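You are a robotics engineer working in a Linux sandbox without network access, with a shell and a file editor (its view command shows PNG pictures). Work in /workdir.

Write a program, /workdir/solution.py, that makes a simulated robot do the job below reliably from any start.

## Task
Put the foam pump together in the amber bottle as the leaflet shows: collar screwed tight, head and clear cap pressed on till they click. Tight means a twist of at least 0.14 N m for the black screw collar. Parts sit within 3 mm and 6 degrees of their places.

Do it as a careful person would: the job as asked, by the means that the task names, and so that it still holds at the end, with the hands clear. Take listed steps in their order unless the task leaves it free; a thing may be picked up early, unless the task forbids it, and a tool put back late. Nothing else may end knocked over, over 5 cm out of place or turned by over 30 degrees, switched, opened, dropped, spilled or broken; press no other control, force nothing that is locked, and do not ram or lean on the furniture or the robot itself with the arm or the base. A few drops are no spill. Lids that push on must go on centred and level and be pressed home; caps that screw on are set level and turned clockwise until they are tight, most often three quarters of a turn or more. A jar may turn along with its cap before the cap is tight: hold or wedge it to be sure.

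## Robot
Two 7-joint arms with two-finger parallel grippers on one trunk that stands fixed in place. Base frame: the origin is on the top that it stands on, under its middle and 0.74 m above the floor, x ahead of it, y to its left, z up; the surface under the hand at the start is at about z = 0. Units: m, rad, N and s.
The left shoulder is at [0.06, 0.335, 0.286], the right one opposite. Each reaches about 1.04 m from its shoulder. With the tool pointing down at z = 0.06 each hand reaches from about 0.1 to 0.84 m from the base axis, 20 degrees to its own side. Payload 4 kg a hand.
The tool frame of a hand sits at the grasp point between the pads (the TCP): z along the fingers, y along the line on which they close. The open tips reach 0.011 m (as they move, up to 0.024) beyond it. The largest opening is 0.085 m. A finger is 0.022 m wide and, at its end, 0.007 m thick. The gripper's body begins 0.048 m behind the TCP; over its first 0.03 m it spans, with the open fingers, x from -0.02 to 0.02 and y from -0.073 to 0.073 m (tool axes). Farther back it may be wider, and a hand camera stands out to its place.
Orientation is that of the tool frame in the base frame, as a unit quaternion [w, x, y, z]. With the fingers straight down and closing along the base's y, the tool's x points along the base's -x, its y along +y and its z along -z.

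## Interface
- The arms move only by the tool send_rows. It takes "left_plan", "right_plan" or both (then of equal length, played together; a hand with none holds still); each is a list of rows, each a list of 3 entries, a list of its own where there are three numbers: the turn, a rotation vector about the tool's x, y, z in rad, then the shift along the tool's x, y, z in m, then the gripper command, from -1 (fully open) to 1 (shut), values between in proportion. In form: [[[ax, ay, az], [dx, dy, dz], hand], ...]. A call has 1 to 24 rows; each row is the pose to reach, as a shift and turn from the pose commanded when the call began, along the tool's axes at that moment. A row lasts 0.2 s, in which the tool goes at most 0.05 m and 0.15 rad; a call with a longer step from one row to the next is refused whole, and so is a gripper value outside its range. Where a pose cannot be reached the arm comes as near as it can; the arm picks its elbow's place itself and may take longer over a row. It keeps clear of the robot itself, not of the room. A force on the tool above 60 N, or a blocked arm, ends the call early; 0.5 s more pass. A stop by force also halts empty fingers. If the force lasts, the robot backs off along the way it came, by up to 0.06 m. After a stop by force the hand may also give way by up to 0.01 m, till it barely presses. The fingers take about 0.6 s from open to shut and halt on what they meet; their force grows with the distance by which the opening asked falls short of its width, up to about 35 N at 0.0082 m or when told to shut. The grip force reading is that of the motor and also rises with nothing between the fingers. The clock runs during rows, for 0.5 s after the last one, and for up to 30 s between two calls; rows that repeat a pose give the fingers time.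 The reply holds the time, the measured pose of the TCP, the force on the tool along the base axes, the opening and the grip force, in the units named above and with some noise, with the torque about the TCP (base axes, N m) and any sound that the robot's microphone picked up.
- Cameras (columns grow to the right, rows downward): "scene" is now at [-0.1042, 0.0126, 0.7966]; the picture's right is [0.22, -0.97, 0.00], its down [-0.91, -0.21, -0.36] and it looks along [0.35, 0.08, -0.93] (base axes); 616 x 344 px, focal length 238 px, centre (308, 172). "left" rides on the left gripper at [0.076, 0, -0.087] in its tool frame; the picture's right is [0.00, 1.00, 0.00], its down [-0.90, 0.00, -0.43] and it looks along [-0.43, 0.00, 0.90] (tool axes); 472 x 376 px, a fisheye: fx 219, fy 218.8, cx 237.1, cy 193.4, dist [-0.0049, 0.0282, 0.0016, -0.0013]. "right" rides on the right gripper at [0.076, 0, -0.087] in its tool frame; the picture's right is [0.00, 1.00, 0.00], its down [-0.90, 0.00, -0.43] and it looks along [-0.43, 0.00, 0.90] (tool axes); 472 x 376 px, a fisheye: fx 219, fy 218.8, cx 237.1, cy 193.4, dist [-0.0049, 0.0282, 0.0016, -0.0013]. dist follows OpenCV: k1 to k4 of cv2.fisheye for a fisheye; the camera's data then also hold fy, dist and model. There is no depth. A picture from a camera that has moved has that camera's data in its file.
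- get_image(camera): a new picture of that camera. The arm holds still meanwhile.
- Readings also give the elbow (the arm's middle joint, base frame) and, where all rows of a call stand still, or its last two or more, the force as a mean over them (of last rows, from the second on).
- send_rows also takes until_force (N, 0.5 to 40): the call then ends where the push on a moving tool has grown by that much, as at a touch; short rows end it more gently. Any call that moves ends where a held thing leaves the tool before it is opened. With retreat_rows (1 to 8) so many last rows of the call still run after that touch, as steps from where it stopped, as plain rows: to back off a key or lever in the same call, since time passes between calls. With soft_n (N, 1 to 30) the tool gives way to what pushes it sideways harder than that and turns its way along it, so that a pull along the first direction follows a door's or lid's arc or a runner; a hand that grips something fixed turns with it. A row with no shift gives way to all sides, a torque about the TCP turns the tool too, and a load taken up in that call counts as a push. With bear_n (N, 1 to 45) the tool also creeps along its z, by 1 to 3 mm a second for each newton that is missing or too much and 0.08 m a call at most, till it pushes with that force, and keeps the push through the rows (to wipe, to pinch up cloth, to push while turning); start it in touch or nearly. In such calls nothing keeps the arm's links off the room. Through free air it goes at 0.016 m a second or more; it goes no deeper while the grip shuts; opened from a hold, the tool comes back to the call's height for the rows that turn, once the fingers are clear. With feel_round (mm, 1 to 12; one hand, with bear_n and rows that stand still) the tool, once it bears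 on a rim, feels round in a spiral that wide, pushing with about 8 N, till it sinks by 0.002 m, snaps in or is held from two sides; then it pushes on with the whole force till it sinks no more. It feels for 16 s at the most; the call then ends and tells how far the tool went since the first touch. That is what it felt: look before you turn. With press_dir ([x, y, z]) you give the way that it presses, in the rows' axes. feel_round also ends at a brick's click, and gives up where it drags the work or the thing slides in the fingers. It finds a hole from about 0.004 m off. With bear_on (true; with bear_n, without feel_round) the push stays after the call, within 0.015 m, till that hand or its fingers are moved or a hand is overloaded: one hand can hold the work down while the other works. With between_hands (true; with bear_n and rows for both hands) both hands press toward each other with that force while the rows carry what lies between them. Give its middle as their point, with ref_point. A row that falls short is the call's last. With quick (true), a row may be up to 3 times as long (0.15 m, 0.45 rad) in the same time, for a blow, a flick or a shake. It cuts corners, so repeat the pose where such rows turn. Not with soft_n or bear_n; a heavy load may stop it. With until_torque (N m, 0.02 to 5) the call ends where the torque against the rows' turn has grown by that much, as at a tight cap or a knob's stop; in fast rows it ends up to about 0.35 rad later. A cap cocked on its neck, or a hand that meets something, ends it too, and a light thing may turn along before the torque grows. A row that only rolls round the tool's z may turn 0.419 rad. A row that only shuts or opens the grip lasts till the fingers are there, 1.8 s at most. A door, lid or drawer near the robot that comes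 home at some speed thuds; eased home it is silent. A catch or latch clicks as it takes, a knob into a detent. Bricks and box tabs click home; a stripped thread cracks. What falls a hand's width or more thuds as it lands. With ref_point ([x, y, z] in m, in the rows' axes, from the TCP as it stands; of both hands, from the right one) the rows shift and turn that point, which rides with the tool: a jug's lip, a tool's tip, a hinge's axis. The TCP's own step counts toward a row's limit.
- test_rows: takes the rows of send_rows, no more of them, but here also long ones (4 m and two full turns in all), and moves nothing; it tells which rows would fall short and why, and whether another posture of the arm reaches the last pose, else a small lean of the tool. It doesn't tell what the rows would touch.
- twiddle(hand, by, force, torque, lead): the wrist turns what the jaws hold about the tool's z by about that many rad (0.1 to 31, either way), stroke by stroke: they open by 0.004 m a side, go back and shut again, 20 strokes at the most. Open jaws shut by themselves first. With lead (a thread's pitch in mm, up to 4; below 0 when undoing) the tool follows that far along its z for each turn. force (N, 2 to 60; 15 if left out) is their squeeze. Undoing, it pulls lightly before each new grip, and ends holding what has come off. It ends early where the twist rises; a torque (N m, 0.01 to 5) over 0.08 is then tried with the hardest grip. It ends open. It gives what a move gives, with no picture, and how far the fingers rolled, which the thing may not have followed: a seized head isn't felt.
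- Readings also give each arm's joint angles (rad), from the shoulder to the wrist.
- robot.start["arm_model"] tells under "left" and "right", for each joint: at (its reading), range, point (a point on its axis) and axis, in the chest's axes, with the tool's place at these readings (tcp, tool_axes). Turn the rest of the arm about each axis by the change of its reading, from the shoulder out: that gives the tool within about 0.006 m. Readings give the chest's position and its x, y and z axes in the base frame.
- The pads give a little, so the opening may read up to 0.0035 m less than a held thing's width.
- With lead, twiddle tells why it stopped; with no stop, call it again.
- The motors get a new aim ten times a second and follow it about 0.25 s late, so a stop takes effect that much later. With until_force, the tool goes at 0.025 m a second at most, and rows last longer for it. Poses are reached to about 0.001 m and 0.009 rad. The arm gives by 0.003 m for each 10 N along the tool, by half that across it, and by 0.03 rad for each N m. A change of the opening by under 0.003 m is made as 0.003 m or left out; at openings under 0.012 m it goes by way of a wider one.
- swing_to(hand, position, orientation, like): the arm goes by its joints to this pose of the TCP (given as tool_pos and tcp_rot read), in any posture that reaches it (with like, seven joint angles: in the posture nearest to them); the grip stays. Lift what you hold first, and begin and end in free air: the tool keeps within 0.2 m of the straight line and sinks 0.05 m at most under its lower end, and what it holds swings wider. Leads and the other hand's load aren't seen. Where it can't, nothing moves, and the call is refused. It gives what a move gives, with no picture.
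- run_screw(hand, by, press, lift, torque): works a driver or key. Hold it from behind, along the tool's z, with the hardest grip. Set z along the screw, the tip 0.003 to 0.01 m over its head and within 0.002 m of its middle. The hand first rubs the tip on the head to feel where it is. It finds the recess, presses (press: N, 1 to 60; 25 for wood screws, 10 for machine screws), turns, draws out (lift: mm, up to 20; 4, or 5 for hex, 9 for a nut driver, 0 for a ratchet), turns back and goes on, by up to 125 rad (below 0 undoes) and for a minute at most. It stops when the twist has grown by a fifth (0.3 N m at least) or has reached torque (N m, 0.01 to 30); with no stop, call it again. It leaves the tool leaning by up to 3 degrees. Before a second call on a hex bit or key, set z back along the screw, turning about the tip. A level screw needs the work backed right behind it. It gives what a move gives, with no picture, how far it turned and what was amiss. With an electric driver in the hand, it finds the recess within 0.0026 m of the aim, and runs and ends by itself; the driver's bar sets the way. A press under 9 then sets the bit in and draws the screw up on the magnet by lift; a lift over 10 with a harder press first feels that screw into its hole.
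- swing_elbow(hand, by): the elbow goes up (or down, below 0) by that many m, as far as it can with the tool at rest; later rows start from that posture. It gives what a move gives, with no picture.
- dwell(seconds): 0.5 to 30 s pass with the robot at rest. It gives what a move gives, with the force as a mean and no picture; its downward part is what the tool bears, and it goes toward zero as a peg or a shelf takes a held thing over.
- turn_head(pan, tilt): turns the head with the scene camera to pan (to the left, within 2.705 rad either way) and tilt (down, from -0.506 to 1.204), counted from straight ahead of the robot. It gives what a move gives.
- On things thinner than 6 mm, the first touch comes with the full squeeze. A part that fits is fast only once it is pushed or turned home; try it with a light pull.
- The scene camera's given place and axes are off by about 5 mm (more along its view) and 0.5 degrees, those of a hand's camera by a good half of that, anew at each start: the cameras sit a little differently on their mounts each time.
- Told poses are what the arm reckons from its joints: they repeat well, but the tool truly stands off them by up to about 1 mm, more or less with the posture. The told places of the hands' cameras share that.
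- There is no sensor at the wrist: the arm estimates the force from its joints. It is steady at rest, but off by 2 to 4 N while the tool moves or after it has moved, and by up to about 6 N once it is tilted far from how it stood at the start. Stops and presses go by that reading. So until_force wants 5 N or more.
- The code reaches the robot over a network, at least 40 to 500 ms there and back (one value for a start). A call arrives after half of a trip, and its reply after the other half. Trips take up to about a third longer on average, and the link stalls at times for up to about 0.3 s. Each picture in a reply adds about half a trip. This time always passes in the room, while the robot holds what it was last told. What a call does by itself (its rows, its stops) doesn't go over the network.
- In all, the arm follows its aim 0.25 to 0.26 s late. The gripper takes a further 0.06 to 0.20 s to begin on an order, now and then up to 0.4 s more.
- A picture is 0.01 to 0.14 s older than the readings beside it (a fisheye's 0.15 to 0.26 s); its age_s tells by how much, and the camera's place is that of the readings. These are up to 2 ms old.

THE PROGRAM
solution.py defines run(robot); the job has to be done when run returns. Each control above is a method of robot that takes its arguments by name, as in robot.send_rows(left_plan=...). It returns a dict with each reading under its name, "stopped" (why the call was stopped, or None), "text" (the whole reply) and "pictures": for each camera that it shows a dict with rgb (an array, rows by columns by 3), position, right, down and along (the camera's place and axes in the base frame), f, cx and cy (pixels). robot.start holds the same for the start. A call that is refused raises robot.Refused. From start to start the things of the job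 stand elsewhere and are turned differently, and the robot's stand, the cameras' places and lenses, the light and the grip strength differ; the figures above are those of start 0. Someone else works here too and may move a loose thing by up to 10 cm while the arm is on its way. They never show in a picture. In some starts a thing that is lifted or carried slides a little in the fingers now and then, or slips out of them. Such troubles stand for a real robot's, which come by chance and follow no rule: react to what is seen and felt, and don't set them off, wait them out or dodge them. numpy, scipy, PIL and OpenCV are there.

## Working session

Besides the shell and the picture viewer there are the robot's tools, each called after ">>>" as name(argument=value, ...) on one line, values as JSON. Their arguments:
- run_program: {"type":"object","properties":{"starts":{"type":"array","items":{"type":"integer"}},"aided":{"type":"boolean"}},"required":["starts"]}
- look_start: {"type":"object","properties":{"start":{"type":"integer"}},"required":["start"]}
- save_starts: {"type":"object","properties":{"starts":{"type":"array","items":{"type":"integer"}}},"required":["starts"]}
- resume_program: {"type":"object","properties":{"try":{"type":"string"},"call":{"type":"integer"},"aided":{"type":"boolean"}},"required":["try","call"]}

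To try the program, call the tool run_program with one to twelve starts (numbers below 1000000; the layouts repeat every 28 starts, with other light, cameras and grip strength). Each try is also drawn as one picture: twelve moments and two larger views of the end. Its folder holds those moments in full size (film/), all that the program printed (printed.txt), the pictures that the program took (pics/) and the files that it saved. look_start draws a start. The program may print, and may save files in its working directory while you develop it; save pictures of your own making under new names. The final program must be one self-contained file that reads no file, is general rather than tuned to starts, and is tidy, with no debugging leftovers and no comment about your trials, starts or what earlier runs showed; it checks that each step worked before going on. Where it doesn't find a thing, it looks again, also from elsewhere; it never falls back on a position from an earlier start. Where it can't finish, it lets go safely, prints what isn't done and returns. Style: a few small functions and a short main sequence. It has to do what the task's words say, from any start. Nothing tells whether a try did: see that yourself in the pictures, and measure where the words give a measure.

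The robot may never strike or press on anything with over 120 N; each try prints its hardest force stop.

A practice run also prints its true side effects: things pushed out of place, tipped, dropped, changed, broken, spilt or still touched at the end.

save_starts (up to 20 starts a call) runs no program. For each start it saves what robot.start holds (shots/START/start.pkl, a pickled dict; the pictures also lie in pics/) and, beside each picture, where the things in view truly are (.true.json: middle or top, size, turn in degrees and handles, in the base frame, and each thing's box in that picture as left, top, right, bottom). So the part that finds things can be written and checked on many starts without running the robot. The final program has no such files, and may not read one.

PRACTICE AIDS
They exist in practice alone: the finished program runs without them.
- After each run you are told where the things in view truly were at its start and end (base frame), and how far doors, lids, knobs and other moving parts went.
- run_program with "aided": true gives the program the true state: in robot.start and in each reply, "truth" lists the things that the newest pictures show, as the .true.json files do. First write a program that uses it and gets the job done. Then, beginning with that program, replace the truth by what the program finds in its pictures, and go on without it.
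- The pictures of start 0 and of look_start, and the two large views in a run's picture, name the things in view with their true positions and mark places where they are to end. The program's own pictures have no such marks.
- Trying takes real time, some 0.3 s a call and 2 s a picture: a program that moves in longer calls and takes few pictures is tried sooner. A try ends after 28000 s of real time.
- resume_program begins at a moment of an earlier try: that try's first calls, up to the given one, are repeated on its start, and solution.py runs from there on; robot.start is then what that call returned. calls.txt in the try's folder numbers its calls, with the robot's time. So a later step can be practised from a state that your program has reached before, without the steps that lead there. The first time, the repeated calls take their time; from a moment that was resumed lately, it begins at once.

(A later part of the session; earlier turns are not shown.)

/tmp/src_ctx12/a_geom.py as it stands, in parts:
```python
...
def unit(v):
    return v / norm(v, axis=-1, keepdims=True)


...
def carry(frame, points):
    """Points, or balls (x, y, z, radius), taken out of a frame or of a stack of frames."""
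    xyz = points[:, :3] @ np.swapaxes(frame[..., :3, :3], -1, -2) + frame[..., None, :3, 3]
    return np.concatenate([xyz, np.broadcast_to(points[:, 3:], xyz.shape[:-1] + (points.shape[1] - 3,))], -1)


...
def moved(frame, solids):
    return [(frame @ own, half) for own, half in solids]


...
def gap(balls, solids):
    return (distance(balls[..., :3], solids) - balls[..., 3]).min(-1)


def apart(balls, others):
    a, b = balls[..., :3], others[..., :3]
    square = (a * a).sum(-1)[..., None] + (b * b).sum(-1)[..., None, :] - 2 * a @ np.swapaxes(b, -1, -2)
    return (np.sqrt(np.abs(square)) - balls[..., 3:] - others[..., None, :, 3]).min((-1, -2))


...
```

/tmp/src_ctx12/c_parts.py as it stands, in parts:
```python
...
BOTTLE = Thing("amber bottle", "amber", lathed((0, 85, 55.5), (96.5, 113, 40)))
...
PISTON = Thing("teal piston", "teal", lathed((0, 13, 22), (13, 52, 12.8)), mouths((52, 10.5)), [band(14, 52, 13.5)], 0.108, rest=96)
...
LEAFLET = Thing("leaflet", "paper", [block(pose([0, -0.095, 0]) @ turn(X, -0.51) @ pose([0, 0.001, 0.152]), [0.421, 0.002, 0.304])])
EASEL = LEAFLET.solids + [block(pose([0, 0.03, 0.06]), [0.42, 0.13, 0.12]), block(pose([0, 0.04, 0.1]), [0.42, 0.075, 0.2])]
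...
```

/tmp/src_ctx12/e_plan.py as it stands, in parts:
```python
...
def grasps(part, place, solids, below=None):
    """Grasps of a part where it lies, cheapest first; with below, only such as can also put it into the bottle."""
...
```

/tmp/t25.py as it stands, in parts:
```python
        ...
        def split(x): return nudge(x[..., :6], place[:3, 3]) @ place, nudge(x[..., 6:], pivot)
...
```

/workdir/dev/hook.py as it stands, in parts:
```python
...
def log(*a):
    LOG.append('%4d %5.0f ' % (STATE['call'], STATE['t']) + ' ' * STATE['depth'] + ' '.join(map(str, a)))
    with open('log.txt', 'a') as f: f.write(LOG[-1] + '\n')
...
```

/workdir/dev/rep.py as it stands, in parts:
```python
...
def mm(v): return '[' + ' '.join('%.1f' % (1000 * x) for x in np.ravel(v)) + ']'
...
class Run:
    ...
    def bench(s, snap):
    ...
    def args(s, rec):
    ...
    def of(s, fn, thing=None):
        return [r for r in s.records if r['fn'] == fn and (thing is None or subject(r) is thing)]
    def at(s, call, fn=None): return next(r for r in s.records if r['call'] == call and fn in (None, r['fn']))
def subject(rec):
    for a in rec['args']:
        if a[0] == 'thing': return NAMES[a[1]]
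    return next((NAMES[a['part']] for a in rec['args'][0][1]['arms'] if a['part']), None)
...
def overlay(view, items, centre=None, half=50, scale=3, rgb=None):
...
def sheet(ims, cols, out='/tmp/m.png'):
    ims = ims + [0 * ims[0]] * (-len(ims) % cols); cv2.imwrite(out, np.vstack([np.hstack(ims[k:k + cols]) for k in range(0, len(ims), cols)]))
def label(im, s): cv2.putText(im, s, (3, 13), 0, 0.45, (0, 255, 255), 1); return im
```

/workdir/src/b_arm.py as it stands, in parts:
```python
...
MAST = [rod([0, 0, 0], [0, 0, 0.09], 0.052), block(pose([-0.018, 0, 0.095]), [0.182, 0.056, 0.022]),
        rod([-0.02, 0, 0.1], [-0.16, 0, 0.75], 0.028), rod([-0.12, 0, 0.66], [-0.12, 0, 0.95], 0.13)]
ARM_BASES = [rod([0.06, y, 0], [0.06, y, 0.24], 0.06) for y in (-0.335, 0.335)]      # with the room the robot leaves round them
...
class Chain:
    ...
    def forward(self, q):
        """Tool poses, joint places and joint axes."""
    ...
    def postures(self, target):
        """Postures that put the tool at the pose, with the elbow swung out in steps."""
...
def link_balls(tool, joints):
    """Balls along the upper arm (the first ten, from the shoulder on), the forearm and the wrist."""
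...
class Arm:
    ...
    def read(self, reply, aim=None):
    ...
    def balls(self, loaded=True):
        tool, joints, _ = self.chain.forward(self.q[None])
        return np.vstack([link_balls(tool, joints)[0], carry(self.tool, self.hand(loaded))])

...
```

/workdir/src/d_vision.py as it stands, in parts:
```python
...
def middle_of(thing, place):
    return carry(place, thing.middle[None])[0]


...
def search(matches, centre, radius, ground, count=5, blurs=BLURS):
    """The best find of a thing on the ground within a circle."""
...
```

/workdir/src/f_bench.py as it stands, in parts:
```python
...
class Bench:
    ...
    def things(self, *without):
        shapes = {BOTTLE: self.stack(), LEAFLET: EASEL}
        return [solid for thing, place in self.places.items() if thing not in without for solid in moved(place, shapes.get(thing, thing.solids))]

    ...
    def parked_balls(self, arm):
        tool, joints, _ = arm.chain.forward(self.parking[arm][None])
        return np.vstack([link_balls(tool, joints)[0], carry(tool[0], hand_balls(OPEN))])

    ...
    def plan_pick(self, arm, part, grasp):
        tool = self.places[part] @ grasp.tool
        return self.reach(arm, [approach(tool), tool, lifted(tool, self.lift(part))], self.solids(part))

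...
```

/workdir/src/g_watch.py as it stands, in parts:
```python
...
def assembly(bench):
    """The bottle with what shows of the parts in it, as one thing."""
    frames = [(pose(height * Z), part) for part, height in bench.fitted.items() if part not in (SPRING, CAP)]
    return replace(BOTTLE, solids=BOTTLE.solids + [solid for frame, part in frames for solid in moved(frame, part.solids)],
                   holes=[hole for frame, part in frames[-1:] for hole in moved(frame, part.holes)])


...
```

```bash
cd /workdir; awk '/screw_tight/{p=1} /add gauze/{p=0} p' runs/062_start32/log.txt | grep -v "spot_board\| locate \| inspect \|spot_fitted" | sed -E 's/ +/ /g' | cut -c1-200
```

```text
 210 750 screw_tight 
 211 752 grip right [85.0] -> [85.2] gf 0.0 F [ 3.1 -1. -2.9]
 223 782 confirm bottle -> q0.20/1428 [0.3 1.3 -0.5] tilt 0/0 cpu 0.1
 225 786 move right touch 6.0 True at [172.1 -232.0 37.6] short [-0.2 -0.0 -0.3] F [ 2.4 1.5 -1.1] w [85.2]
 226 788 grip right [47.0] -> [55.2] gf 42.1 F [ 2.2 1.3 -0.7]
 226 788 twist_collar 
 227 789 grip left [70.0] -> [70.4] gf 0.1 F [-0.9 0.7 -1. ]
 231 794 confirm bottle -> q0.21/961 [-1.1 -1.1 -0.5] tilt 0/0 cpu 0.1
 233 798 move left touch 6.0 True at [177.2 -235.9 137.8] short [0.3 0.2 -0.1] F [-0.3 0.5 0.5] w [70.4]
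 234 861 TRUTH moved collar [0.178, -0.235, 0.126] -> [0.178, -0.235, 0.12] tilt 0
 234 861 twiddle {'stopped': None, 't': 860.6, 'fingers rolled': 12.741, 'strokes': 5} [0.1776, -0.2343, 0.1313] | ['fingers rolled: 12.741', 'strokes: 5']
 235 863 STOP twiddle the wrist has no room to roll
 235 863 twiddle {'stopped': 'the wrist has no room to roll', 't': 863.0, 'fingers rolled': 0.0, 'strokes': 0} [0.1778, -0.2344, 0.1315] | ['fingers rolled: 0.0', 'strokes: 0', 'stopped: the wrist has
 236 864 grip left [70.0] -> [70.0] gf 0.0 F [-0.7 0.5 -0.6]
 237 866 TROUBLE it does not get tight
 238 867 grip right [85.0] -> [85.2] gf 0.0 F [ 1.2 1.6 -3.3]
 239 869 recover collar 
 248 928 spot bottle -> True q0.12/1605 [-0.3 0.4 -0.5] tilt 0/0 cpu 1.1
 253 938 spot bottle -> True q0.14/1893 [0.9 0.6 -0.5] tilt 0/0 cpu 1.2
 257 951 confirm bottle -> q0.24/1798 [0.5 0.0 -0.5] tilt 0/0 cpu 0.2
 257 951 screw_tight 
 258 953 grip right [85.0] -> [85.2] gf 0.0 F [0.2 0.2 0.9]
 261 969 TROUBLE the amber bottle is no longer where it was
 261 969 confirm bottle -> q0.08/1415 [0.5 0.0 -0.5] tilt 0/0 cpu 0.1
 261 969 recover collar 
 265 975 spot bottle -> True q0.14/1853 [-0.1 -0.9 -0.5] tilt 0/0 cpu 1.1
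 269 983 confirm bottle -> q0.19/1821 [-0.3 -0.1 -0.5] tilt 0/0 cpu 0.2
 269 983 screw_tight 
 270 985 grip right [85.0] -> [85.2] gf 0.0 F [ 2.3 -1.1 -1.3]
 273 992 TROUBLE the amber bottle is no longer where it was
 273 992 confirm bottle -> q0.07/1418 [-0.3 -0.1 -0.5] tilt 0/0 cpu 0.1
 273 992 recover collar 
 277 1010 spot bottle -> False q0.10/1899 [-0.3 -0.1 -0.5] tilt 0/0 cpu 1.2
 281 1019 spot bottle -> True q0.13/1771 [0.2 0.4 -0.5] tilt 0/0 cpu 1.2
 285 1039 spot bottle -> True q0.12/1922 [0.1 0.3 -0.5] tilt 0/0 cpu 1.0
 289 1046 confirm bottle -> q0.16/1806 [0.5 0.4 -0.5] tilt 0/0 cpu 0.2
 289 1046 screw_tight 
 290 1048 grip right [85.0] -> [85.2] gf 0.0 F [ 1.4 -0.4 -0.9]
 293 1052 TROUBLE the amber bottle is no longer where it was
 293 1052 confirm bottle -> q0.08/1415 [0.5 0.4 -0.5] tilt 0/0 cpu 0.1
 293 1052 recover collar 
 298 1073 spot bottle -> False q0.10/1903 [0.5 0.4 -0.5] tilt 0/0 cpu 1.2
 306 1105 spot bottle -> True q0.13/1448 [0.0 1.4 -0.5] tilt 0/0 cpu 1.1
 316 1137 spot bottle -> True q0.12/1913 [0.9 0.4 -0.5] tilt 0/0 cpu 1.2
 320 1154 confirm bottle -> q0.18/1827 [0.3 0.1 -0.5] tilt 0/0 cpu 0.2
 320 1154 screw_tight 
 321 1156 grip right [85.0] -> [85.2] gf 0.1 F [ 0.4 0. -0.1]
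 325 1168 TROUBLE the amber bottle is no longer where it was
 325 1168 confirm bottle -> q0.10/1424 [0.3 0.1 -0.5] tilt 0/0 cpu 0.1
 325 1168 recover collar 
 335 1252 swing astray left [-1.911 -0.293 -1.922 2.334 -1.016 1.745 -2.035] [-1.68 -0.375 -1.608 2.331 -1.138 1.842 -2.243] got [-1.738 -0.262 -1.765 2.332 -1.136 1.7 -2.299]
 335 1252 spot bottle -> True q0.24/741 [1.0 0.1 -0.5] tilt 0/0 cpu 0.4
 343 1289 confirm bottle -> q0.17/1812 [1.4 1.2 -0.5] tilt 0/0 cpu 0.2
 343 1289 screw_tight 
 344 1291 grip right [85.0] -> [85.2] gf 0.0 F [ 1.2 -1.2 0.2]
 349 1302 confirm bottle -> q0.14/1397 [-3.6 3.2 -0.5] tilt 0/0 cpu 0.1
 351 1306 move right touch 6.0 True at [169.0 -228.9 38.0] short [-0.4 0.2 0.1] F [ 0. 1.2 -1.1] w [85.2]
 352 1308 grip right [47.0] -> [55.2] gf 42.2 F [ 0.5 1.2 -1.1]
 352 1308 twist_collar 
 353 1309 grip left [70.0] -> [70.0] gf 0.0 F [-1. 2. -1.6]
 355 1313 swing astray left [-1.452 -0.288 -1.845 2.33 -1.049 1.714 -2.375] [-1.931 -0.483 -2.854 1.256 -0.244 1.239 -2.854] got [-1.841 -0.501 -2.697 1.251 -0.332 1.258 -2.798]
 358 1318 confirm bottle -> q0.18/930 [-1.1 2.0 -0.5] tilt 0/0 cpu 0.1
 360 1322 move left touch 6.0 True at [178.0 -231.8 137.6] short [0.1 0.2 -0.3] F [ 0.6 -0.9 0.4] w [70.0]
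 361 1335 STOP twiddle the twist at the wrist rose to the torque asked for
 361 1335 twiddle {'stopped': 'the twist at the wrist rose to the torque asked for', 't': 1335.3, 'fingers rolled': 0.559, 'strokes': 2} [0.1781, -0.2318, 0.1371] | ['fingers rolled: 0.559', 'strokes:
 362 1336 grip left [70.0] -> [70.4] gf 0.0 F [ 0.7 0.2 -0.3]
 364 1339 grip right [85.0] -> [85.2] gf 0.1 F [ 1.3 1.3 -2.5]
 378 1408 confirm bottle -> q0.24/1792 [0.6 0.3 -0.5] tilt 0/0 cpu 0.2
```

```bash
cd /workdir; awk '/add cap/{p=1} p' runs/062_start30/log.txt | grep "bottle\|TROUBLE\|press\|fitted" | sed -E 's/ +/ /g' | cut -c1-130; grep -n "twiddle" -A1 runs/062_start37/calls.txt | cut -c1-250; cat > /tmp/t36.py <<'EOF'
exec(open('/workdir/dev/rep.py').read())
r = Run('062_start37'); last = None
for rec in r.records:
    t = rec['truth'].get('leaflet')
    if t and (t['centre'], t['yaw']) != last: last = (t['centre'], t['yaw']); print(rec['call'], t)
ims = []
for name, call in (('062_start32', 223), ('062_start32', 261), ('062_start32', 277), ('062_start30', 440)):
    r = Run(name); rec = min((x for x in r.records if x['fn'] in ('confirm', 'spot') and subject(x) is BOTTLE), key=lambda x: abs(x['call'] - call))
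    b, th, views = r.args(rec)[:3]
    for v in views[:2]: ims.append(label(overlay(v, [(assembly(b), b.places[BOTTLE])], b.places[BOTTLE][:3, 3] + 0.08 * Z, 110, 1.7), '%s %d' % (name[-2:], rec['call'])))
sheet(ims, 3)
EOF
python3 /tmp/t36.py
```

```text
 351 1120 confirm bottle -> q0.21/1191 [0.0 0.8 -0.5] tilt 0/0 cpu 0.2
 361 1157 confirm bottle -> q0.13/1676 [-0.2 0.1 -0.5] tilt 0/0 cpu 0.2
 361 1157 spot_fitted cap -> q0.28/607 [-0.6 0.0 -1.2] tilt 1/0 true [0.142, 0.164, 0.157] cpu 0.2
 361 1157 press_home cap 
 365 1166 TROUBLE the amber bottle is no longer where it was
 365 1166 confirm bottle -> q0.10/766 [-0.2 0.1 -0.5] tilt 0/0 cpu 0.1
 365 1166 locate bottle 
 372 1185 spot bottle -> False q0.07/1969 [-0.2 0.1 -0.5] tilt 0/0 cpu 1.3
 377 1199 spot bottle -> True q0.10/995 [1.1 -0.1 -0.5] tilt 0/0 cpu 1.0
 381 1211 spot bottle -> False q0.08/1677 [1.1 -0.1 -0.5] tilt 0/0 cpu 0.9
 387 1224 spot bottle -> True q0.11/1347 [0.1 0.0 -0.5] tilt 0/0 cpu 1.0
 393 1237 spot bottle -> False q0.07/2027 [0.1 0.0 -0.5] tilt 0/0 cpu 1.2
 397 1246 spot bottle -> True q0.11/1865 [-0.2 -0.2 -0.5] tilt 0/0 cpu 1.3
 407 1275 spot bottle -> False q0.04/1628 [-0.2 -0.2 -0.5] tilt 0/0 cpu 1.1
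 412 1290 spot bottle -> True q0.16/1271 [0.8 0.2 -0.5] tilt 0/0 cpu 1.2
 417 1304 spot bottle -> False q0.05/1681 [0.8 0.2 -0.5] tilt 0/0 cpu 1.2
 425 1324 spot bottle -> False q0.00/0 [0.8 0.2 -0.5] tilt 0/0 cpu 0.6
 429 1338 spot bottle -> False q-0.11/41 [0.8 0.2 -0.5] tilt 0/0 cpu 0.5
 433 1348 spot bottle -> False q0.00/0 [0.8 0.2 -0.5] tilt 0/0 cpu 1.2
 433 1348 TROUBLE the amber bottle is nowhere to be seen
 433 1348 locate bottle 
 437 1356 spot bottle -> True q0.10/2043 [1.1 -0.0 -0.5] tilt 0/0 cpu 1.3
 442 1372 confirm bottle -> q0.15/1719 [0.9 -0.3 -0.5] tilt 0/0 cpu 0.2
 442 1372 spot_fitted cap -> q0.23/620 [0.8 -0.3 0.1] tilt 0/0 true [0.142, 0.164, 0.157] cpu 0.2
 442 1372 press_home cap 
 448 1390 confirm bottle -> q0.10/759 [-0.1 -0.3 -0.5] tilt 0/0 cpu 0.1
 469 1425 confirm bottle -> q0.12/1665 [-0.1 -0.2 -0.5] tilt 0/0 cpu 0.2
 469 1425 spot_fitted cap -> q0.27/599 [-0.1 -0.4 -1.5] tilt 1/0 true [0.142, 0.164, 0.156] cpu 0.2
283:283 1792.1 s twiddle
284:284 1794.6 s twiddle
285-285 1795.8 s send_rows
--
358:358 2124.1 s twiddle
359-359 2125.0 s send_rows
31 {'name': 'leaflet', 'centre': [0.319, -0.018, 0.133], 'size': [0.42, 0.193, 0.265], 'yaw': -43.0, 'tilt': 0, 'foot_top_z': [0.0, 0.265]}
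297 {'name': 'leaflet', 'centre': [0.352, 0.003, 0.133], 'size': [0.42, 0.193, 0.265], 'yaw': -34.0, 'tilt': 0, 'foot_top_z': [0.0, 0.265]}
407 {'name': 'leaflet', 'centre': [0.297, 0.129, 0.133], 'size': [0.42, 0.193, 0.265], 'yaw': -28.0, 'tilt': 0, 'foot_top_z': [0.0, 0.265]}
422 {'name': 'leaflet', 'centre': [0.303, 0.083, 0.133], 'size': [0.42, 0.193, 0.265], 'yaw': -37.0, 'tilt': 0, 'foot_top_z': [0.0, 0.265]}
465 {'name': 'leaflet', 'centre': [0.294, 0.075, 0.133], 'size': [0.42, 0.193, 0.265], 'yaw': -39.0, 'tilt': 0, 'foot_top_z': [0.0, 0.265]}
472 {'name': 'leaflet', 'centre': [0.291, 0.06, 0.133], 'size': [0.42, 0.193, 0.265], 'yaw': -43.0, 'tilt': 0, 'foot_top_z': [0.0, 0.265]}
```

View /tmp/m.png

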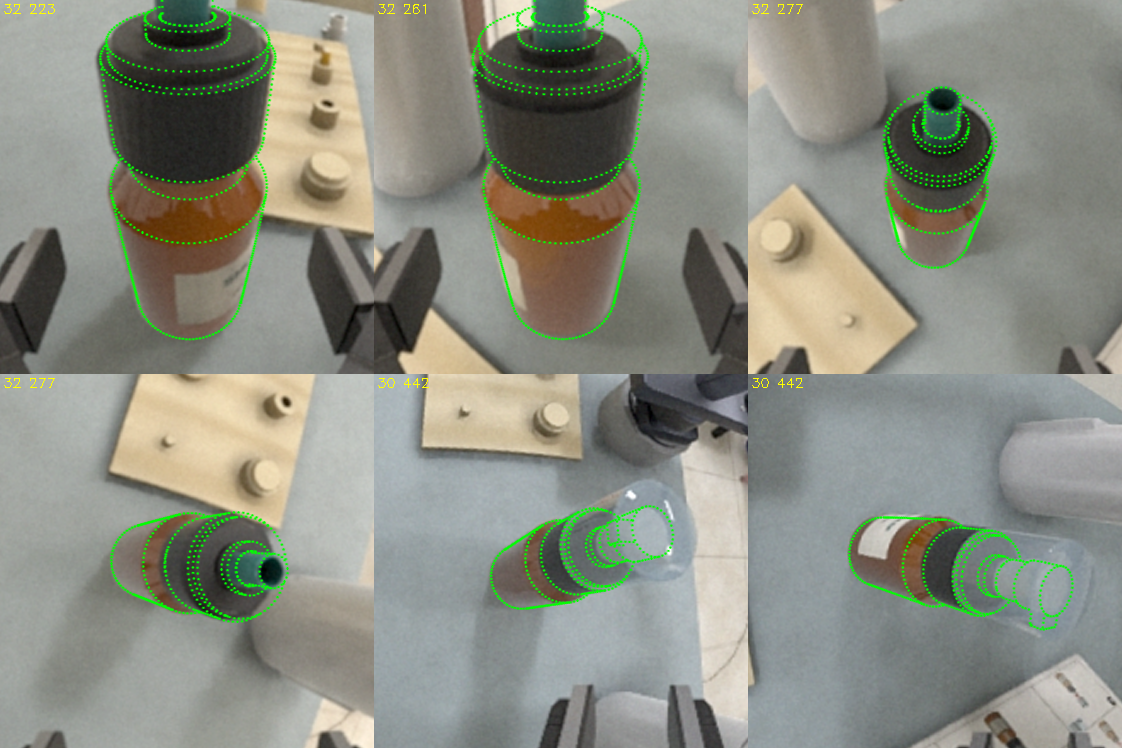

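```bash
cd /workdir; ls runs/062_start37 runs/062_start37/film; sed -n 286,294p runs/062_start37/calls.txt; cat > /tmp/t37.py <<'EOF'
exec(open('/workdir/dev/rep.py').read())
r = Run('062_start37')
for call in (271, 282, 297, 401, 407):
    rec = r.at(call); b = r.bench(rec['args'][0][1]); t = rec['truth']['leaflet']
    L = b.places[LEAFLET]
    print(call, 'leaflet', L[:3, 3], np.degrees(np.arctan2(L[1, 0], L[0, 0])).round(1), t['centre'], t['yaw'])
    for a in b.arms:
        print('   ', a.side, a.q, a.tool[:3, 3], 'gap', mm(gap(a.balls(), moved(L, EASEL))), 'park', b.parking[a], mm(gap(b.parked_balls(a), moved(L, EASEL))))
EOF
python3 /tmp/t37.py
```

```text
runs/062_start37:
calls.txt
film
film.png
log.txt
pics
printed.txt
records.pkl
solution.py

runs/062_start37/film:
00_0s.png
01_46s.png
02_142s.png
03_221s.png
04_336s.png
05_583s.png
06_843s.png
07_1370s.png
08_1605s.png
09_1891s.png
10_2356s.png
11_2643s.png
286 1798.0 s send_rows
287 1799.3 s send_rows
288 1801.5 s send_rows
289 1805.2 s swing_to
290 1811.8 s swing_to
291 1814.1 s swing_to
292 1815.7 s swing_to
293 1816.0 s get_image
294 1819.1 s swing_to
271 leaflet [ 0.316 -0.021  0.   ] -42.8 [0.319, -0.018, 0.133] -43.0
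    left [-1.866 -0.778 -1.037  2.332 -1.072  1.728 -2.594] [0.328 0.169 0.242] gap [60.8] park [-1.887 -0.803 -1.026  2.331 -1.071  1.762 -2.576] [61.3]
    right [-0.175  1.162 -0.463  1.861  0.005  1.384  2.695] [ 0.194 -0.233  0.078] gap [39.9] park [ 0.281 -0.757  1.307  1.213  0.129  1.842 -2.571] [343.9]
282 leaflet [ 0.316 -0.021  0.   ] -42.8 [0.319, -0.018, 0.133] -43.0
    left [-1.447 -0.792 -2.452  1.225 -0.489  1.286 -1.075] [ 0.159 -0.228  0.178] gap [155.1] park [-1.887 -0.803 -1.026  2.331 -1.071  1.762 -2.576] [61.3]
    right [-0.159  1.255 -0.445  1.913  0.037  1.241  2.693] [ 0.165 -0.229  0.038] gap [26.1] park [ 0.281 -0.757  1.307  1.213  0.129  1.842 -2.571] [343.9]
297 leaflet [ 0.316 -0.021  0.   ] -42.8 [0.352, 0.003, 0.133] -34.0
    left [-1.876 -0.792 -1.031  2.332 -1.072  1.747 -2.58 ] [0.329 0.17  0.242] gap [61.1] park [-1.887 -0.803 -1.026  2.331 -1.071  1.762 -2.576] [61.3]
    right [-0.668  0.215 -1.379  2.244  0.195  1.031  2.253] [ 0.22  -0.222  0.193] gap [144.3] park [ 0.281 -0.757  1.307  1.213  0.129  1.842 -2.571] [343.9]
401 leaflet [ 0.316 -0.021  0.   ] -42.8 [0.352, 0.003, 0.133] -34.0
    left [-1.356 -0.353 -2.37   1.995 -1.244  0.651 -1.054] [ 0.14  -0.198  0.247] gap [130.4] park [-1.887 -0.803 -1.026  2.331 -1.071  1.762 -2.576] [61.3]
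    right [ 0.271 -0.731  1.347  1.213  0.098  1.84  -2.532] [ 0.044 -0.676  0.49 ] gap [344.0] park [ 0.281 -0.757  1.307  1.213  0.129  1.842 -2.571] [343.9]
407 leaflet [ 0.316 -0.021  0.   ] -42.8 [0.297, 0.129, 0.133] -28.0
    left [-1.871 -0.784 -1.033  2.332 -1.072  1.738 -2.594] [0.329 0.17  0.243] gap [61.7] park [-1.887 -0.803 -1.026  2.331 -1.071  1.762 -2.576] [61.3]
    right [ 2.278 -0.794  2.03   1.937  1.077  1.408  1.471] [ 0.413 -0.503  0.139] gap [205.0] park [ 0.281 -0.757  1.307  1.213  0.129  1.842 -2.571] [343.9]
```

View /workdir/runs/062_start37/film.png

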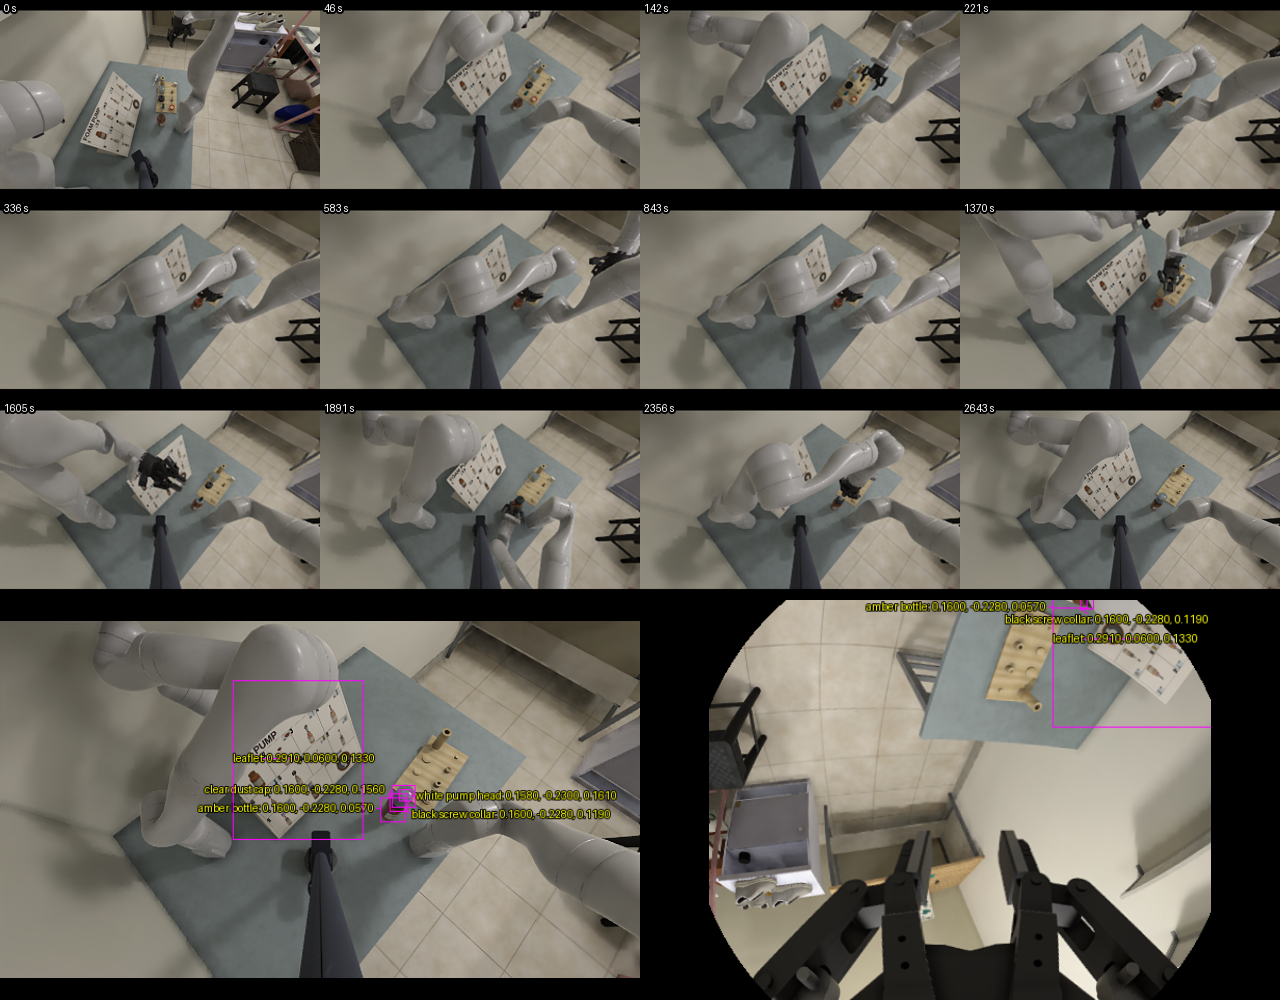

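```bash
cd /workdir; python3 - <<'EOF'
import glob,re,ast,math
for f in sorted(glob.glob('runs/0[456]*/log.txt')):
    L=open(f).read().split('\n')
    for i,l in enumerate(L):
        m=re.search(r'TRUTH moved (\w+) (\[.*?\]) -> (\[.*?\])',l)
        if m:
            a,b=ast.literal_eval(m[2]),ast.literal_eval(m[3])
            if math.dist(a[:2],b[:2])>0.012 and a[2]<0.14: print(f[5:-8], l.split()[0], m[1], a, b, '%.0f'%(1000*math.dist(a[:2],b[:2])))
EOF
awk '$1>=50 && $1<=110' runs/062_start37/log.txt | sed -E 's/ +/ /g' | cut -c1-160 | head -40
```

```text
047_start19 168 spring [0.377, -0.049, 0.026] [0.397, -0.044, 0.005] 21
047_start24 62 seal [0.151, 0.089, 0.122] [0.21, 0.142, 0.177] 79
047_start24 65 seal [0.333, 0.037, 0.068] [0.253, 0.108, 0.127] 107
047_start24 67 seal [0.253, 0.108, 0.127] [0.316, -0.028, 0.051] 150
047_start24 68 seal [0.316, -0.028, 0.051] [0.261, -0.182, 0.098] 164
047_start24 70 seal [0.261, -0.182, 0.098] [0.271, -0.237, 0.067] 56
047_start24 73 seal [0.271, -0.238, 0.067] [0.188, -0.496, 0.103] 271
047_start24 74 seal [0.188, -0.496, 0.103] [-0.035, -0.569, 0.228] 235
048_start19 184 leaflet [0.435, 0.272, 0.133] [0.626, 0.585, 0.813] 367
049_start19 175 leaflet [0.435, 0.272, 0.133] [0.626, 0.585, 0.813] 367
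049_start19 176 leaflet [0.435, 0.272, 0.133] [0.627, 0.145, 0.813] 230
049_start19 185 leaflet [0.435, 0.272, 0.133] [0.626, 0.585, 0.813] 367
049_start24 62 seal [0.24, 0.097, 0.128] [0.274, -0.209, 0.084] 308
049_start24 64 seal [0.274, -0.209, 0.084] [0.249, -0.171, 0.108] 45
049_start24 67 seal [0.249, -0.171, 0.107] [0.252, -0.483, 0.161] 312
049_start24 120 seal [0.323, -0.455, 0.122] [0.195, -0.009, 0.088] 464
049_start24 127 seal [0.195, -0.008, 0.087] [0.099, 0.167, 0.197] 200
049_start24 136 seal [0.125, 0.069, 0.097] [0.172, 0.047, 0.124] 52
049_start24 139 seal [0.172, 0.047, 0.124] [0.149, 0.028, 0.087] 30
049_start24 146 seal [0.149, 0.027, 0.087] [0.164, 0.127, 0.177] 101
049_start24 152 seal [0.186, -0.017, 0.127] [0.207, 0.064, 0.105] 84
049_start24 155 seal [0.207, 0.064, 0.105] [0.174, 0.031, 0.087] 47
049_start24 162 seal [0.174, 0.03, 0.087] [0.132, 0.143, 0.162] 121
049_start24 168 seal [0.14, 0.063, 0.107] [0.181, -0.002, 0.131] 77
049_start24 171 seal [0.181, -0.002, 0.131] [0.144, 0.002, 0.087] 37
049_start24 178 seal [0.144, 0.001, 0.087] [0.187, 0.099, 0.166] 107
049_start24 181 seal [0.289, -0.144, 0.123] [0.244, -0.487, 0.162] 346
049_start24 197 seal [0.327, -0.457, 0.118] [0.202, 0.001, 0.087] 475
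049_start24 204 seal [0.201, 0.001, 0.087] [0.231, 0.099, 0.16] 102
049_start24 210 seal [0.227, -0.042, 0.106] [0.149, 0.037, 0.121] 111
049_start24 213 seal [0.149, 0.037, 0.12] [0.312, 0.047, 0.185] 163
049_start24 220 seal [0.195, 0.002, 0.087] [0.159, 0.113, 0.166] 117
049_start24 226 seal [0.129, 0.031, 0.116] [0.216, 0.064, 0.091] 93
049_start24 229 seal [0.215, 0.064, 0.091] [0.182, -0.026, 0.086] 96
049_start24 368 gauze [0.224, 0.251, 0.007] [0.172, 0.347, 0.005] 109
051_start19 65 leaflet [0.435, 0.272, 0.133] [0.626, 0.585, 0.813] 367
051_start19 66 leaflet [0.435, 0.272, 0.133] [0.626, 0.585, 0.813] 367
051_start19 67 leaflet [0.435, 0.272, 0.133] [0.626, 0.585, 0.813] 367
051_start19 68 leaflet [0.435, 0.272, 0.133] [0.626, 0.585, 0.813] 367
051_start19 69 leaflet [0.435, 0.272, 0.133] [0.626, 0.585, 0.813] 367
051_start19 174 leaflet [0.435, 0.272, 0.133] [0.627, 0.145, 0.813] 230
051_start19 175 leaflet [0.435, 0.272, 0.133] [0.627, 0.145, 0.813] 230
051_start19 176 leaflet [0.435, 0.272, 0.133] [0.627, 0.145, 0.813] 230
051_start19 177 leaflet [0.435, 0.272, 0.133] [0.627, 0.145, 0.813] 230
051_start19 178 leaflet [0.435, 0.272, 0.133] [0.627, 0.145, 0.813] 230
051_start19 179 leaflet [0.435, 0.272, 0.133] [0.627, 0.145, 0.813] 230
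051_start19 180 leaflet [0.435, 0.272, 0.133] [0.627, 0.145, 0.813] 230
051_start19 181 leaflet [0.435, 0.272, 0.133] [0.627, 0.145, 0.813] 230
051_start19 182 leaflet [0.435, 0.272, 0.133] [0.627, 0.145, 0.813] 230
051_start19 183 leaflet [0.435, 0.272, 0.133] [0.627, 0.145, 0.813] 230
051_start19 184 leaflet [0.435, 0.272, 0.133] [0.627, 0.145, 0.813] 230
051_start19 185 leaflet [0.435, 0.272, 0.133] [0.627, 0.145, 0.813] 230
051_start19 186 leaflet [0.435, 0.272, 0.133] [0.627, 0.145, 0.813] 230
051_start19 187 leaflet [0.435, 0.272, 0.133] [0.627, 0.145, 0.813] 230
051_start19 188 leaflet [0.435, 0.272, 0.133] [0.627, 0.145, 0.813] 230
051_start19 189 leaflet [0.435, 0.272, 0.133] [0.627, 0.145, 0.813] 230
051_start19 190 leaflet [0.435, 0.272, 0.133] [0.627, 0.145, 0.813] 230
051_start19 191 leaflet [0.435, 0.272, 0.133] [0.627, 0.145, 0.813] 230
051_start19 192 leaflet [0.435, 0.272, 0.133] [0.627, 0.145, 0.813] 230
051_start19 193 leaflet [0.435, 0.272, 0.133] [0.627, 0.145, 0.813] 230
051_start4 55 seal [0.219, -0.173, 0.129] [0.285, -0.216, 0.195] 79
051_start4 60 leaflet [0.205, 0.073, 0.133] [0.482, 0.121, 0.813] 281
051_start4 61 leaflet [0.205, 0.073, 0.133] [0.482, 0.121, 0.813] 281
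051_start4 62 leaflet [0.205, 0.073, 0.133] [0.171, 0.433, 0.813] 362
051_start4 63 leaflet [0.205, 0.073, 0.133] [0.171, 0.433, 0.813] 362
051_start4 64 leaflet [0.205, 0.073, 0.133] [0.171, 0.433, 0.813] 362
058_start19 504 cap [0.172, -0.502, 0.136] [0.393, -0.328, 0.134] 281
058_start19 506 cap [0.393, -0.328, 0.134] [0.437, -0.185, 0.196] 150
058_start19 515 cap [0.154, -0.113, 0.132] [0.166, -0.144, 0.135] 33
058_start19 517 cap [0.166, -0.144, 0.135] [0.259, -0.013, 0.177] 161
058_start19 525 cap [0.307, -0.048, 0.127] [0.185, -0.08, 0.155] 126
058_start19 539 cap [0.232, -0.064, 0.111] [0.274, -0.085, 0.093] 47
058_start19 541 cap [0.274, -0.085, 0.093] [0.227, 0.083, 0.179] 174
058_start19 564 cap [0.164, -0.475, 0.128] [0.058, -0.476, 0.076] 106
058_start19 566 cap [0.058, -0.476, 0.076] [-0.078, -0.344, 0.061] 190
058_start19 568 cap [-0.078, -0.345, 0.061] [0.085, -0.157, 0.207] 249
058_start19 583 cap [-0.055, -0.453, 0.074] [-0.131, -0.591, 0.03] 158
058_start19 585 cap [-0.131, -0.591, 0.03] [-0.152, -0.747, 0.07] 157
058_start19 587 cap [-0.152, -0.747, 0.07] [-0.151, -0.783, 0.102] 36
058_start19 588 cap [-0.151, -0.783, 0.102] [-0.139, -0.786, 0.125] 12
058_start19 589 cap [-0.139, -0.786, 0.125] [0.054, -0.574, 0.147] 287
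058_start19 592 cap [0.081, -0.469, 0.064] [0.193, -0.296, 0.152] 206
058_start19 596 cap [0.127, -0.173, 0.139] [-0.018, -0.198, 0.294] 147
058_start19 604 cap [-0.065, -0.183, 0.13] [-0.087, -0.249, 0.219] 70
058_start19 613 cap [0.247, -0.466, 0.102] [-0.062, -0.44, 0.079] 310
058_start19 617 cap [-0.062, -0.44, 0.079] [-0.054, -0.399, 0.089] 42
058_start19 618 cap [-0.054, -0.399, 0.089] [-0.041, -0.392, 0.093] 15
058_start19 620 cap [-0.041, -0.392, 0.093] [-0.055, -0.394, 0.084] 14
058_start19 621 cap [-0.055, -0.394, 0.084] [-0.084, -0.375, 0.073] 35
058_start19 622 cap [-0.084, -0.375, 0.073] [-0.068, -0.33, 0.067] 48
058_start19 624 cap [-0.068, -0.33, 0.066] [-0.247, -0.25, 0.068] 196
058_start19 625 cap [-0.247, -0.25, 0.068] [-0.083, -0.338, 0.139] 186
058_start19 627 cap [-0.083, -0.338, 0.139] [-0.059, -0.199, 0.194] 141
058_start19 634 cap [0.102, -0.161, 0.137] [0.121, -0.14, 0.16] 28
058_start19 647 cap [-0.005, -0.485, 0.069] [-0.083, -0.364, 0.061] 144
058_start19 649 cap [-0.083, -0.364, 0.061] [-0.023, -0.432, 0.066] 91
058_start19 651 cap [-0.023, -0.432, 0.066] [0.082, -0.517, 0.144] 135
059_start28 106 leaflet [0.405, 0.17, 0.133] [0.626, 0.585, 0.813] 470
059_start28 107 leaflet [0.405, 0.17, 0.133] [0.627, 0.145, 0.813] 223
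059_start28 108 leaflet [0.405, 0.17, 0.133] [0.627, 0.145, 0.813] 223
059_start28 199 leaflet [0.405, 0.17, 0.133] [0.626, 0.585, 0.813] 470
059_start28 200 leaflet [0.405, 0.17, 0.133] [0.626, 0.585, 0.813] 470
059_start28 201 leaflet [0.405, 0.17, 0.133] [0.626, 0.585, 0.813] 470
059_start28 202 leaflet [0.405, 0.17, 0.133] [0.626, 0.585, 0.813] 470
059_start28 203 leaflet [0.405, 0.17, 0.133] [0.626, 0.585, 0.813] 470
059_start28 204 leaflet [0.405, 0.17, 0.133] [0.626, 0.585, 0.813] 470
059_start28 205 leaflet [0.405, 0.17, 0.133] [0.626, 0.585, 0.813] 470
059_start28 206 leaflet [0.405, 0.17, 0.133] [0.626, 0.585, 0.813] 470
059_start28 207 leaflet [0.405, 0.17, 0.133] [0.626, 0.585, 0.813] 470
059_start28 407 bottle [0.17, 0.18, 0.09] [0.201, 0.263, 0.31] 89
059_start28 407 barrel [0.17, 0.18, 0.102] [0.203, 0.262, 0.322] 88
059_start28 408 leaflet [0.405, 0.17, 0.133] [0.439, 0.163, 0.133] 35
059_start28 410 bottle [0.301, 0.128, 0.065] [0.302, 0.007, 0.122] 121
059_start28 410 seal [0.269, 0.13, 0.11] [0.279, 0.047, 0.152] 84
059_start28 410 barrel [0.294, 0.128, 0.075] [0.297, 0.016, 0.129] 112
059_start28 411 bottle [0.302, 0.007, 0.122] [0.181, 0.037, 0.096] 125
059_start28 411 barrel [0.297, 0.016, 0.129] [0.178, 0.046, 0.105] 123
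059_start28 413 bottle [0.181, 0.037, 0.096] [0.314, 0.037, 0.079] 133
059_start28 413 seal [0.167, 0.075, 0.134] [0.317, 0.077, 0.117] 150
059_start28 413 barrel [0.178, 0.046, 0.105] [0.314, 0.046, 0.087] 136
059_start28 413 collar [0.165, 0.081, 0.139] [0.317, 0.083, 0.122] 152
059_start28 414 bottle [0.314, 0.037, 0.079] [0.213, 0.077, 0.104] 109
059_start28 414 seal [0.317, 0.077, 0.117] [0.22, 0.114, 0.143] 104
059_start28 414 barrel [0.314, 0.046, 0.087] [0.214, 0.085, 0.113] 107
059_start28 414 piston [0.318, 0.094, 0.133] [0.223, 0.131, 0.159] 102
059_start28 414 collar [0.317, 0.083, 0.122] [0.221, 0.12, 0.148] 103
059_start28 420 bottle [0.178, 0.179, 0.113] [0.398, 0.215, 0.052] 223
059_start28 420 barrel [0.182, 0.188, 0.12] [0.389, 0.221, 0.058] 210
059_start28 420 leaflet [0.439, 0.163, 0.133] [0.532, 0.163, 0.133] 93
059_start28 421 bottle [0.398, 0.215, 0.052] [0.296, 0.263, 0.028] 113
059_start28 421 seal [0.36, 0.243, 0.08] [0.242, 0.271, 0.027] 121
059_start28 421 barrel [0.389, 0.221, 0.058] [0.284, 0.265, 0.028] 114
059_start28 421 piston [0.344, 0.254, 0.092] [0.215, 0.276, 0.026] 131
059_start28 421 gauze [0.325, 0.266, 0.106] [0.176, 0.243, 0.007] 151
059_start28 421 collar [0.355, 0.247, 0.084] [0.234, 0.273, 0.027] 124
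059_start29 73 leaflet [0.445, 0.272, 0.133] [0.627, 0.145, 0.813] 222
059_start30 77 barrel [0.217, -0.225, 0.017] [0.258, -0.26, 0.012] 54
062_start28 288 head [0.459, -0.34, 0.015] [0.467, -0.349, 0.012] 12
062_start32 429 head [0.426, -0.182, 0.014] [0.426, -0.201, 0.011] 19
062_start37 291 leaflet [0.319, -0.018, 0.133] [0.352, 0.003, 0.133] 39
062_start37 403 leaflet [0.352, 0.003, 0.133] [0.297, 0.129, 0.133] 137
062_start37 418 leaflet [0.297, 0.129, 0.133] [0.303, 0.083, 0.133] 46
062_start37 469 leaflet [0.294, 0.075, 0.133] [0.291, 0.06, 0.133] 15
 50 193 put left 
 56 231 watchers left -> cpu 11.7
 58 231 check_hold left -> q0.35/364 [0.3 0.3 1.2] tilt 0/0 cpu 0.3
 58 231 confirm bottle -> q0.33/773 [-0.8 0.9 -0.5] tilt 0/0 cpu 0.1
 60 236 move left touch 6.0 False at [154.9 -242.1 140.9] short [0.6 0.2 6.9] F [-1.3 -1.2 0.1] w [9.9]
 63 237 check_hold left -> q0.33/360 [0.5 -0.2 0.4] tilt 0/3 cpu 0.3
 63 237 confirm bottle -> q0.34/730 [-0.5 0.6 -0.5] tilt 0/0 cpu 0.1
 65 241 move left touch 6.0 True at [155.4 -243.4 137.0] short [0.4 -0.6 2.5] F [ 0.6 -0.6 4.3] w [9.9]
 66 242 grip left [13.5] -> [13.3] gf 0.1 F [-0.4 -1.1 0. ]
 67 244 move left touch 30 True at [155.4 -243.0 121.6] short [0.1 0.3 -0.1] F [-0.2 -0.9 0.9] w [13.3]
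 68 246 grip left [20.0] -> [20.1] gf 0.0 F [-0.2 -0.9 0.9]
 69 248 inspect seal 
 75 376 TROUBLE no hand can get a sight of the place
 75 376 recover seal 
 75 376 locate bottle 
 80 496 swing astray right [-1.068 0.138 -0.681 0.878 0.407 1.747 1.742] [-1.075 -0.034 -0.416 0.859 0.183 1.697 1.773] got [-1.234 -0.031 -0.559 0.852 0.168 1.
 92 752 refused swing_to it found no way there; nothing moved
 95 772 refused swing_to it found no way there; nothing moved
```

```bash
cd /workdir; awk '$1>=96 && $1<=130' runs/062_start37/log.txt | sed -E 's/ +/ /g' | cut -c1-140 | head -12; cat > /tmp/t38.py <<'EOF'
exec(open('/workdir/dev/rep.py').read())
def comps(b, arm, q):
    solids, other, hand = b.solids(), b.other(arm).balls(), arm.hand()
    tool, joints, _ = arm.chain.forward(q); links, hands = link_balls(tool, joints), carry(tool, hand); outer = np.concatenate([links[:, 10:], hands], 1)
    line = unit(joints[:, 5] - joints[:, 1]); upright = (unit(np.cross(line, joints[:, 3] - joints[:, 1])) * unit(np.cross(line, Z))).sum(1)
    return dict(mast=gap(links[:, 2:], MAST) - 0.012, base=gap(outer, ARM_BASES), own=apart(outer[:, 5:], links[:, :4]) - 0.032, other=apart(np.concatenate([links, hands], 1), other) - 0.017,
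        lroom=gap(links[:, 2:], b.room), lth=gap(links[:, 2:], b.things()), hroom=gap(hands, b.room), hth=gap(hands, b.things()), hmast=gap(hands, MAST), up=0.3 * (upright - 0.15), z=0.7 - tool[:, 2, 3])
if __name__ == '__main__':
  r = Run('062_start37')
  for rec in [x for x in r.records if 56 < x['call'] < 125][::2]:
    b = r.bench(rec['args'][0][1])
    for a in b.arms: print(rec['call'], rec['fn'], a.side, a.q, a.tool[:3, 3], {k: int(1000 * v[0]) for k, v in comps(b, a, a.q[None]).items() if v[0] < 0.04})
EOF
python3 /tmp/t38.py
```

```text
 115 1201 swing astray right [-1.138 -0.031 0.663 2.019 1.78 1.309 2.492] [-1.148 -0.024 0.295 1.907 1.721 1.481 2.569] got [-0.955 -0.03 0.
 124 1240 spot bottle -> False q-0.15/75 [-0.5 0.6 -0.5] tilt 0/0 cpu 0.4
58 check_hold left [-1.497 -0.81  -2.562  1.182 -0.424  1.265 -0.864] [ 0.156 -0.242  0.168] {'mast': 15, 'base': 15, 'other': 13, 'hth': 7}
58 check_hold right [-1.143  1.196 -0.482  1.843 -0.077  1.504  2.552] [ 0.223 -0.369  0.117] {'other': 13}
63 check_hold left [-1.485 -0.838 -2.552  1.216 -0.454  1.215 -0.848] [ 0.154 -0.243  0.143] {'mast': 23, 'base': 12, 'other': 15, 'hth': -15}
63 check_hold right [-1.143  1.196 -0.482  1.843 -0.077  1.504  2.552] [ 0.223 -0.369  0.117] {'other': 16}
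124 spot left [-1.868 -0.785 -1.033  2.33  -1.073  1.735 -2.59 ] [0.329 0.169 0.242] {}
124 spot right [-2.787 -0.813  2.058  2.253  0.216  1.04   2.464] [ 0.034 -0.16   0.135] {}
```

```bash
cd /workdir; grep "spot piston" runs/062_start33/log.txt | cut -c1-120 | head -4; cat > /tmp/t39.py <<'EOF'
exec(open('/workdir/dev/rep.py').read())
r = Run('062_start33'); rec = r.of('spot', PISTON)[2]; b, th, views = r.args(rec)[:3]
P = b.places[PISTON]; print(P, b.places[BOTTLE][:3, 3])
sheet([overlay(v, [(PISTON, P)], middle_of(PISTON, P), 110, 2) for v in views], 2)
t0 = time.time(); gs = list(grasps(PISTON, P, b.solids(PISTON))); print(len(gs), time.time() - t0)
for g in gs[:14]:
    T = P @ g.tool
    print('%.1f' % g.cost, 'z', T[:3, 2], 'y', T[:3, 1], T[:3, 3], [bool(b.plan_pick(a, PISTON, g)) for a in b.arms], [len(a.chain.postures(T)) for a in b.arms])
EOF
python3 /tmp/t39.py
```

```text
  30    99  spot piston -> True q0.26/828 [0.3 -0.4 0.4] tilt 96/96 cpu 4.7
 125   513   spot piston -> True q0.38/364 [-0.0 -0.3 0.8] tilt 95/96 cpu 1.9
 133   550   spot piston -> True q0.38/409 [-0.5 -0.2 0.5] tilt 97/96 cpu 1.8
 141   585   spot piston -> True q0.31/397 [-0.1 0.1 0.9] tilt 94/96 cpu 2.0
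[[-0.066 -0.941 -0.333  0.22 ]
 [-0.114 -0.325  0.939 -0.257]
 [-0.991  0.1   -0.086  0.012]
 [ 0.     0.     0.     1.   ]] [ 0.166 -0.218  0.   ]
0 0.44801855087280273
```

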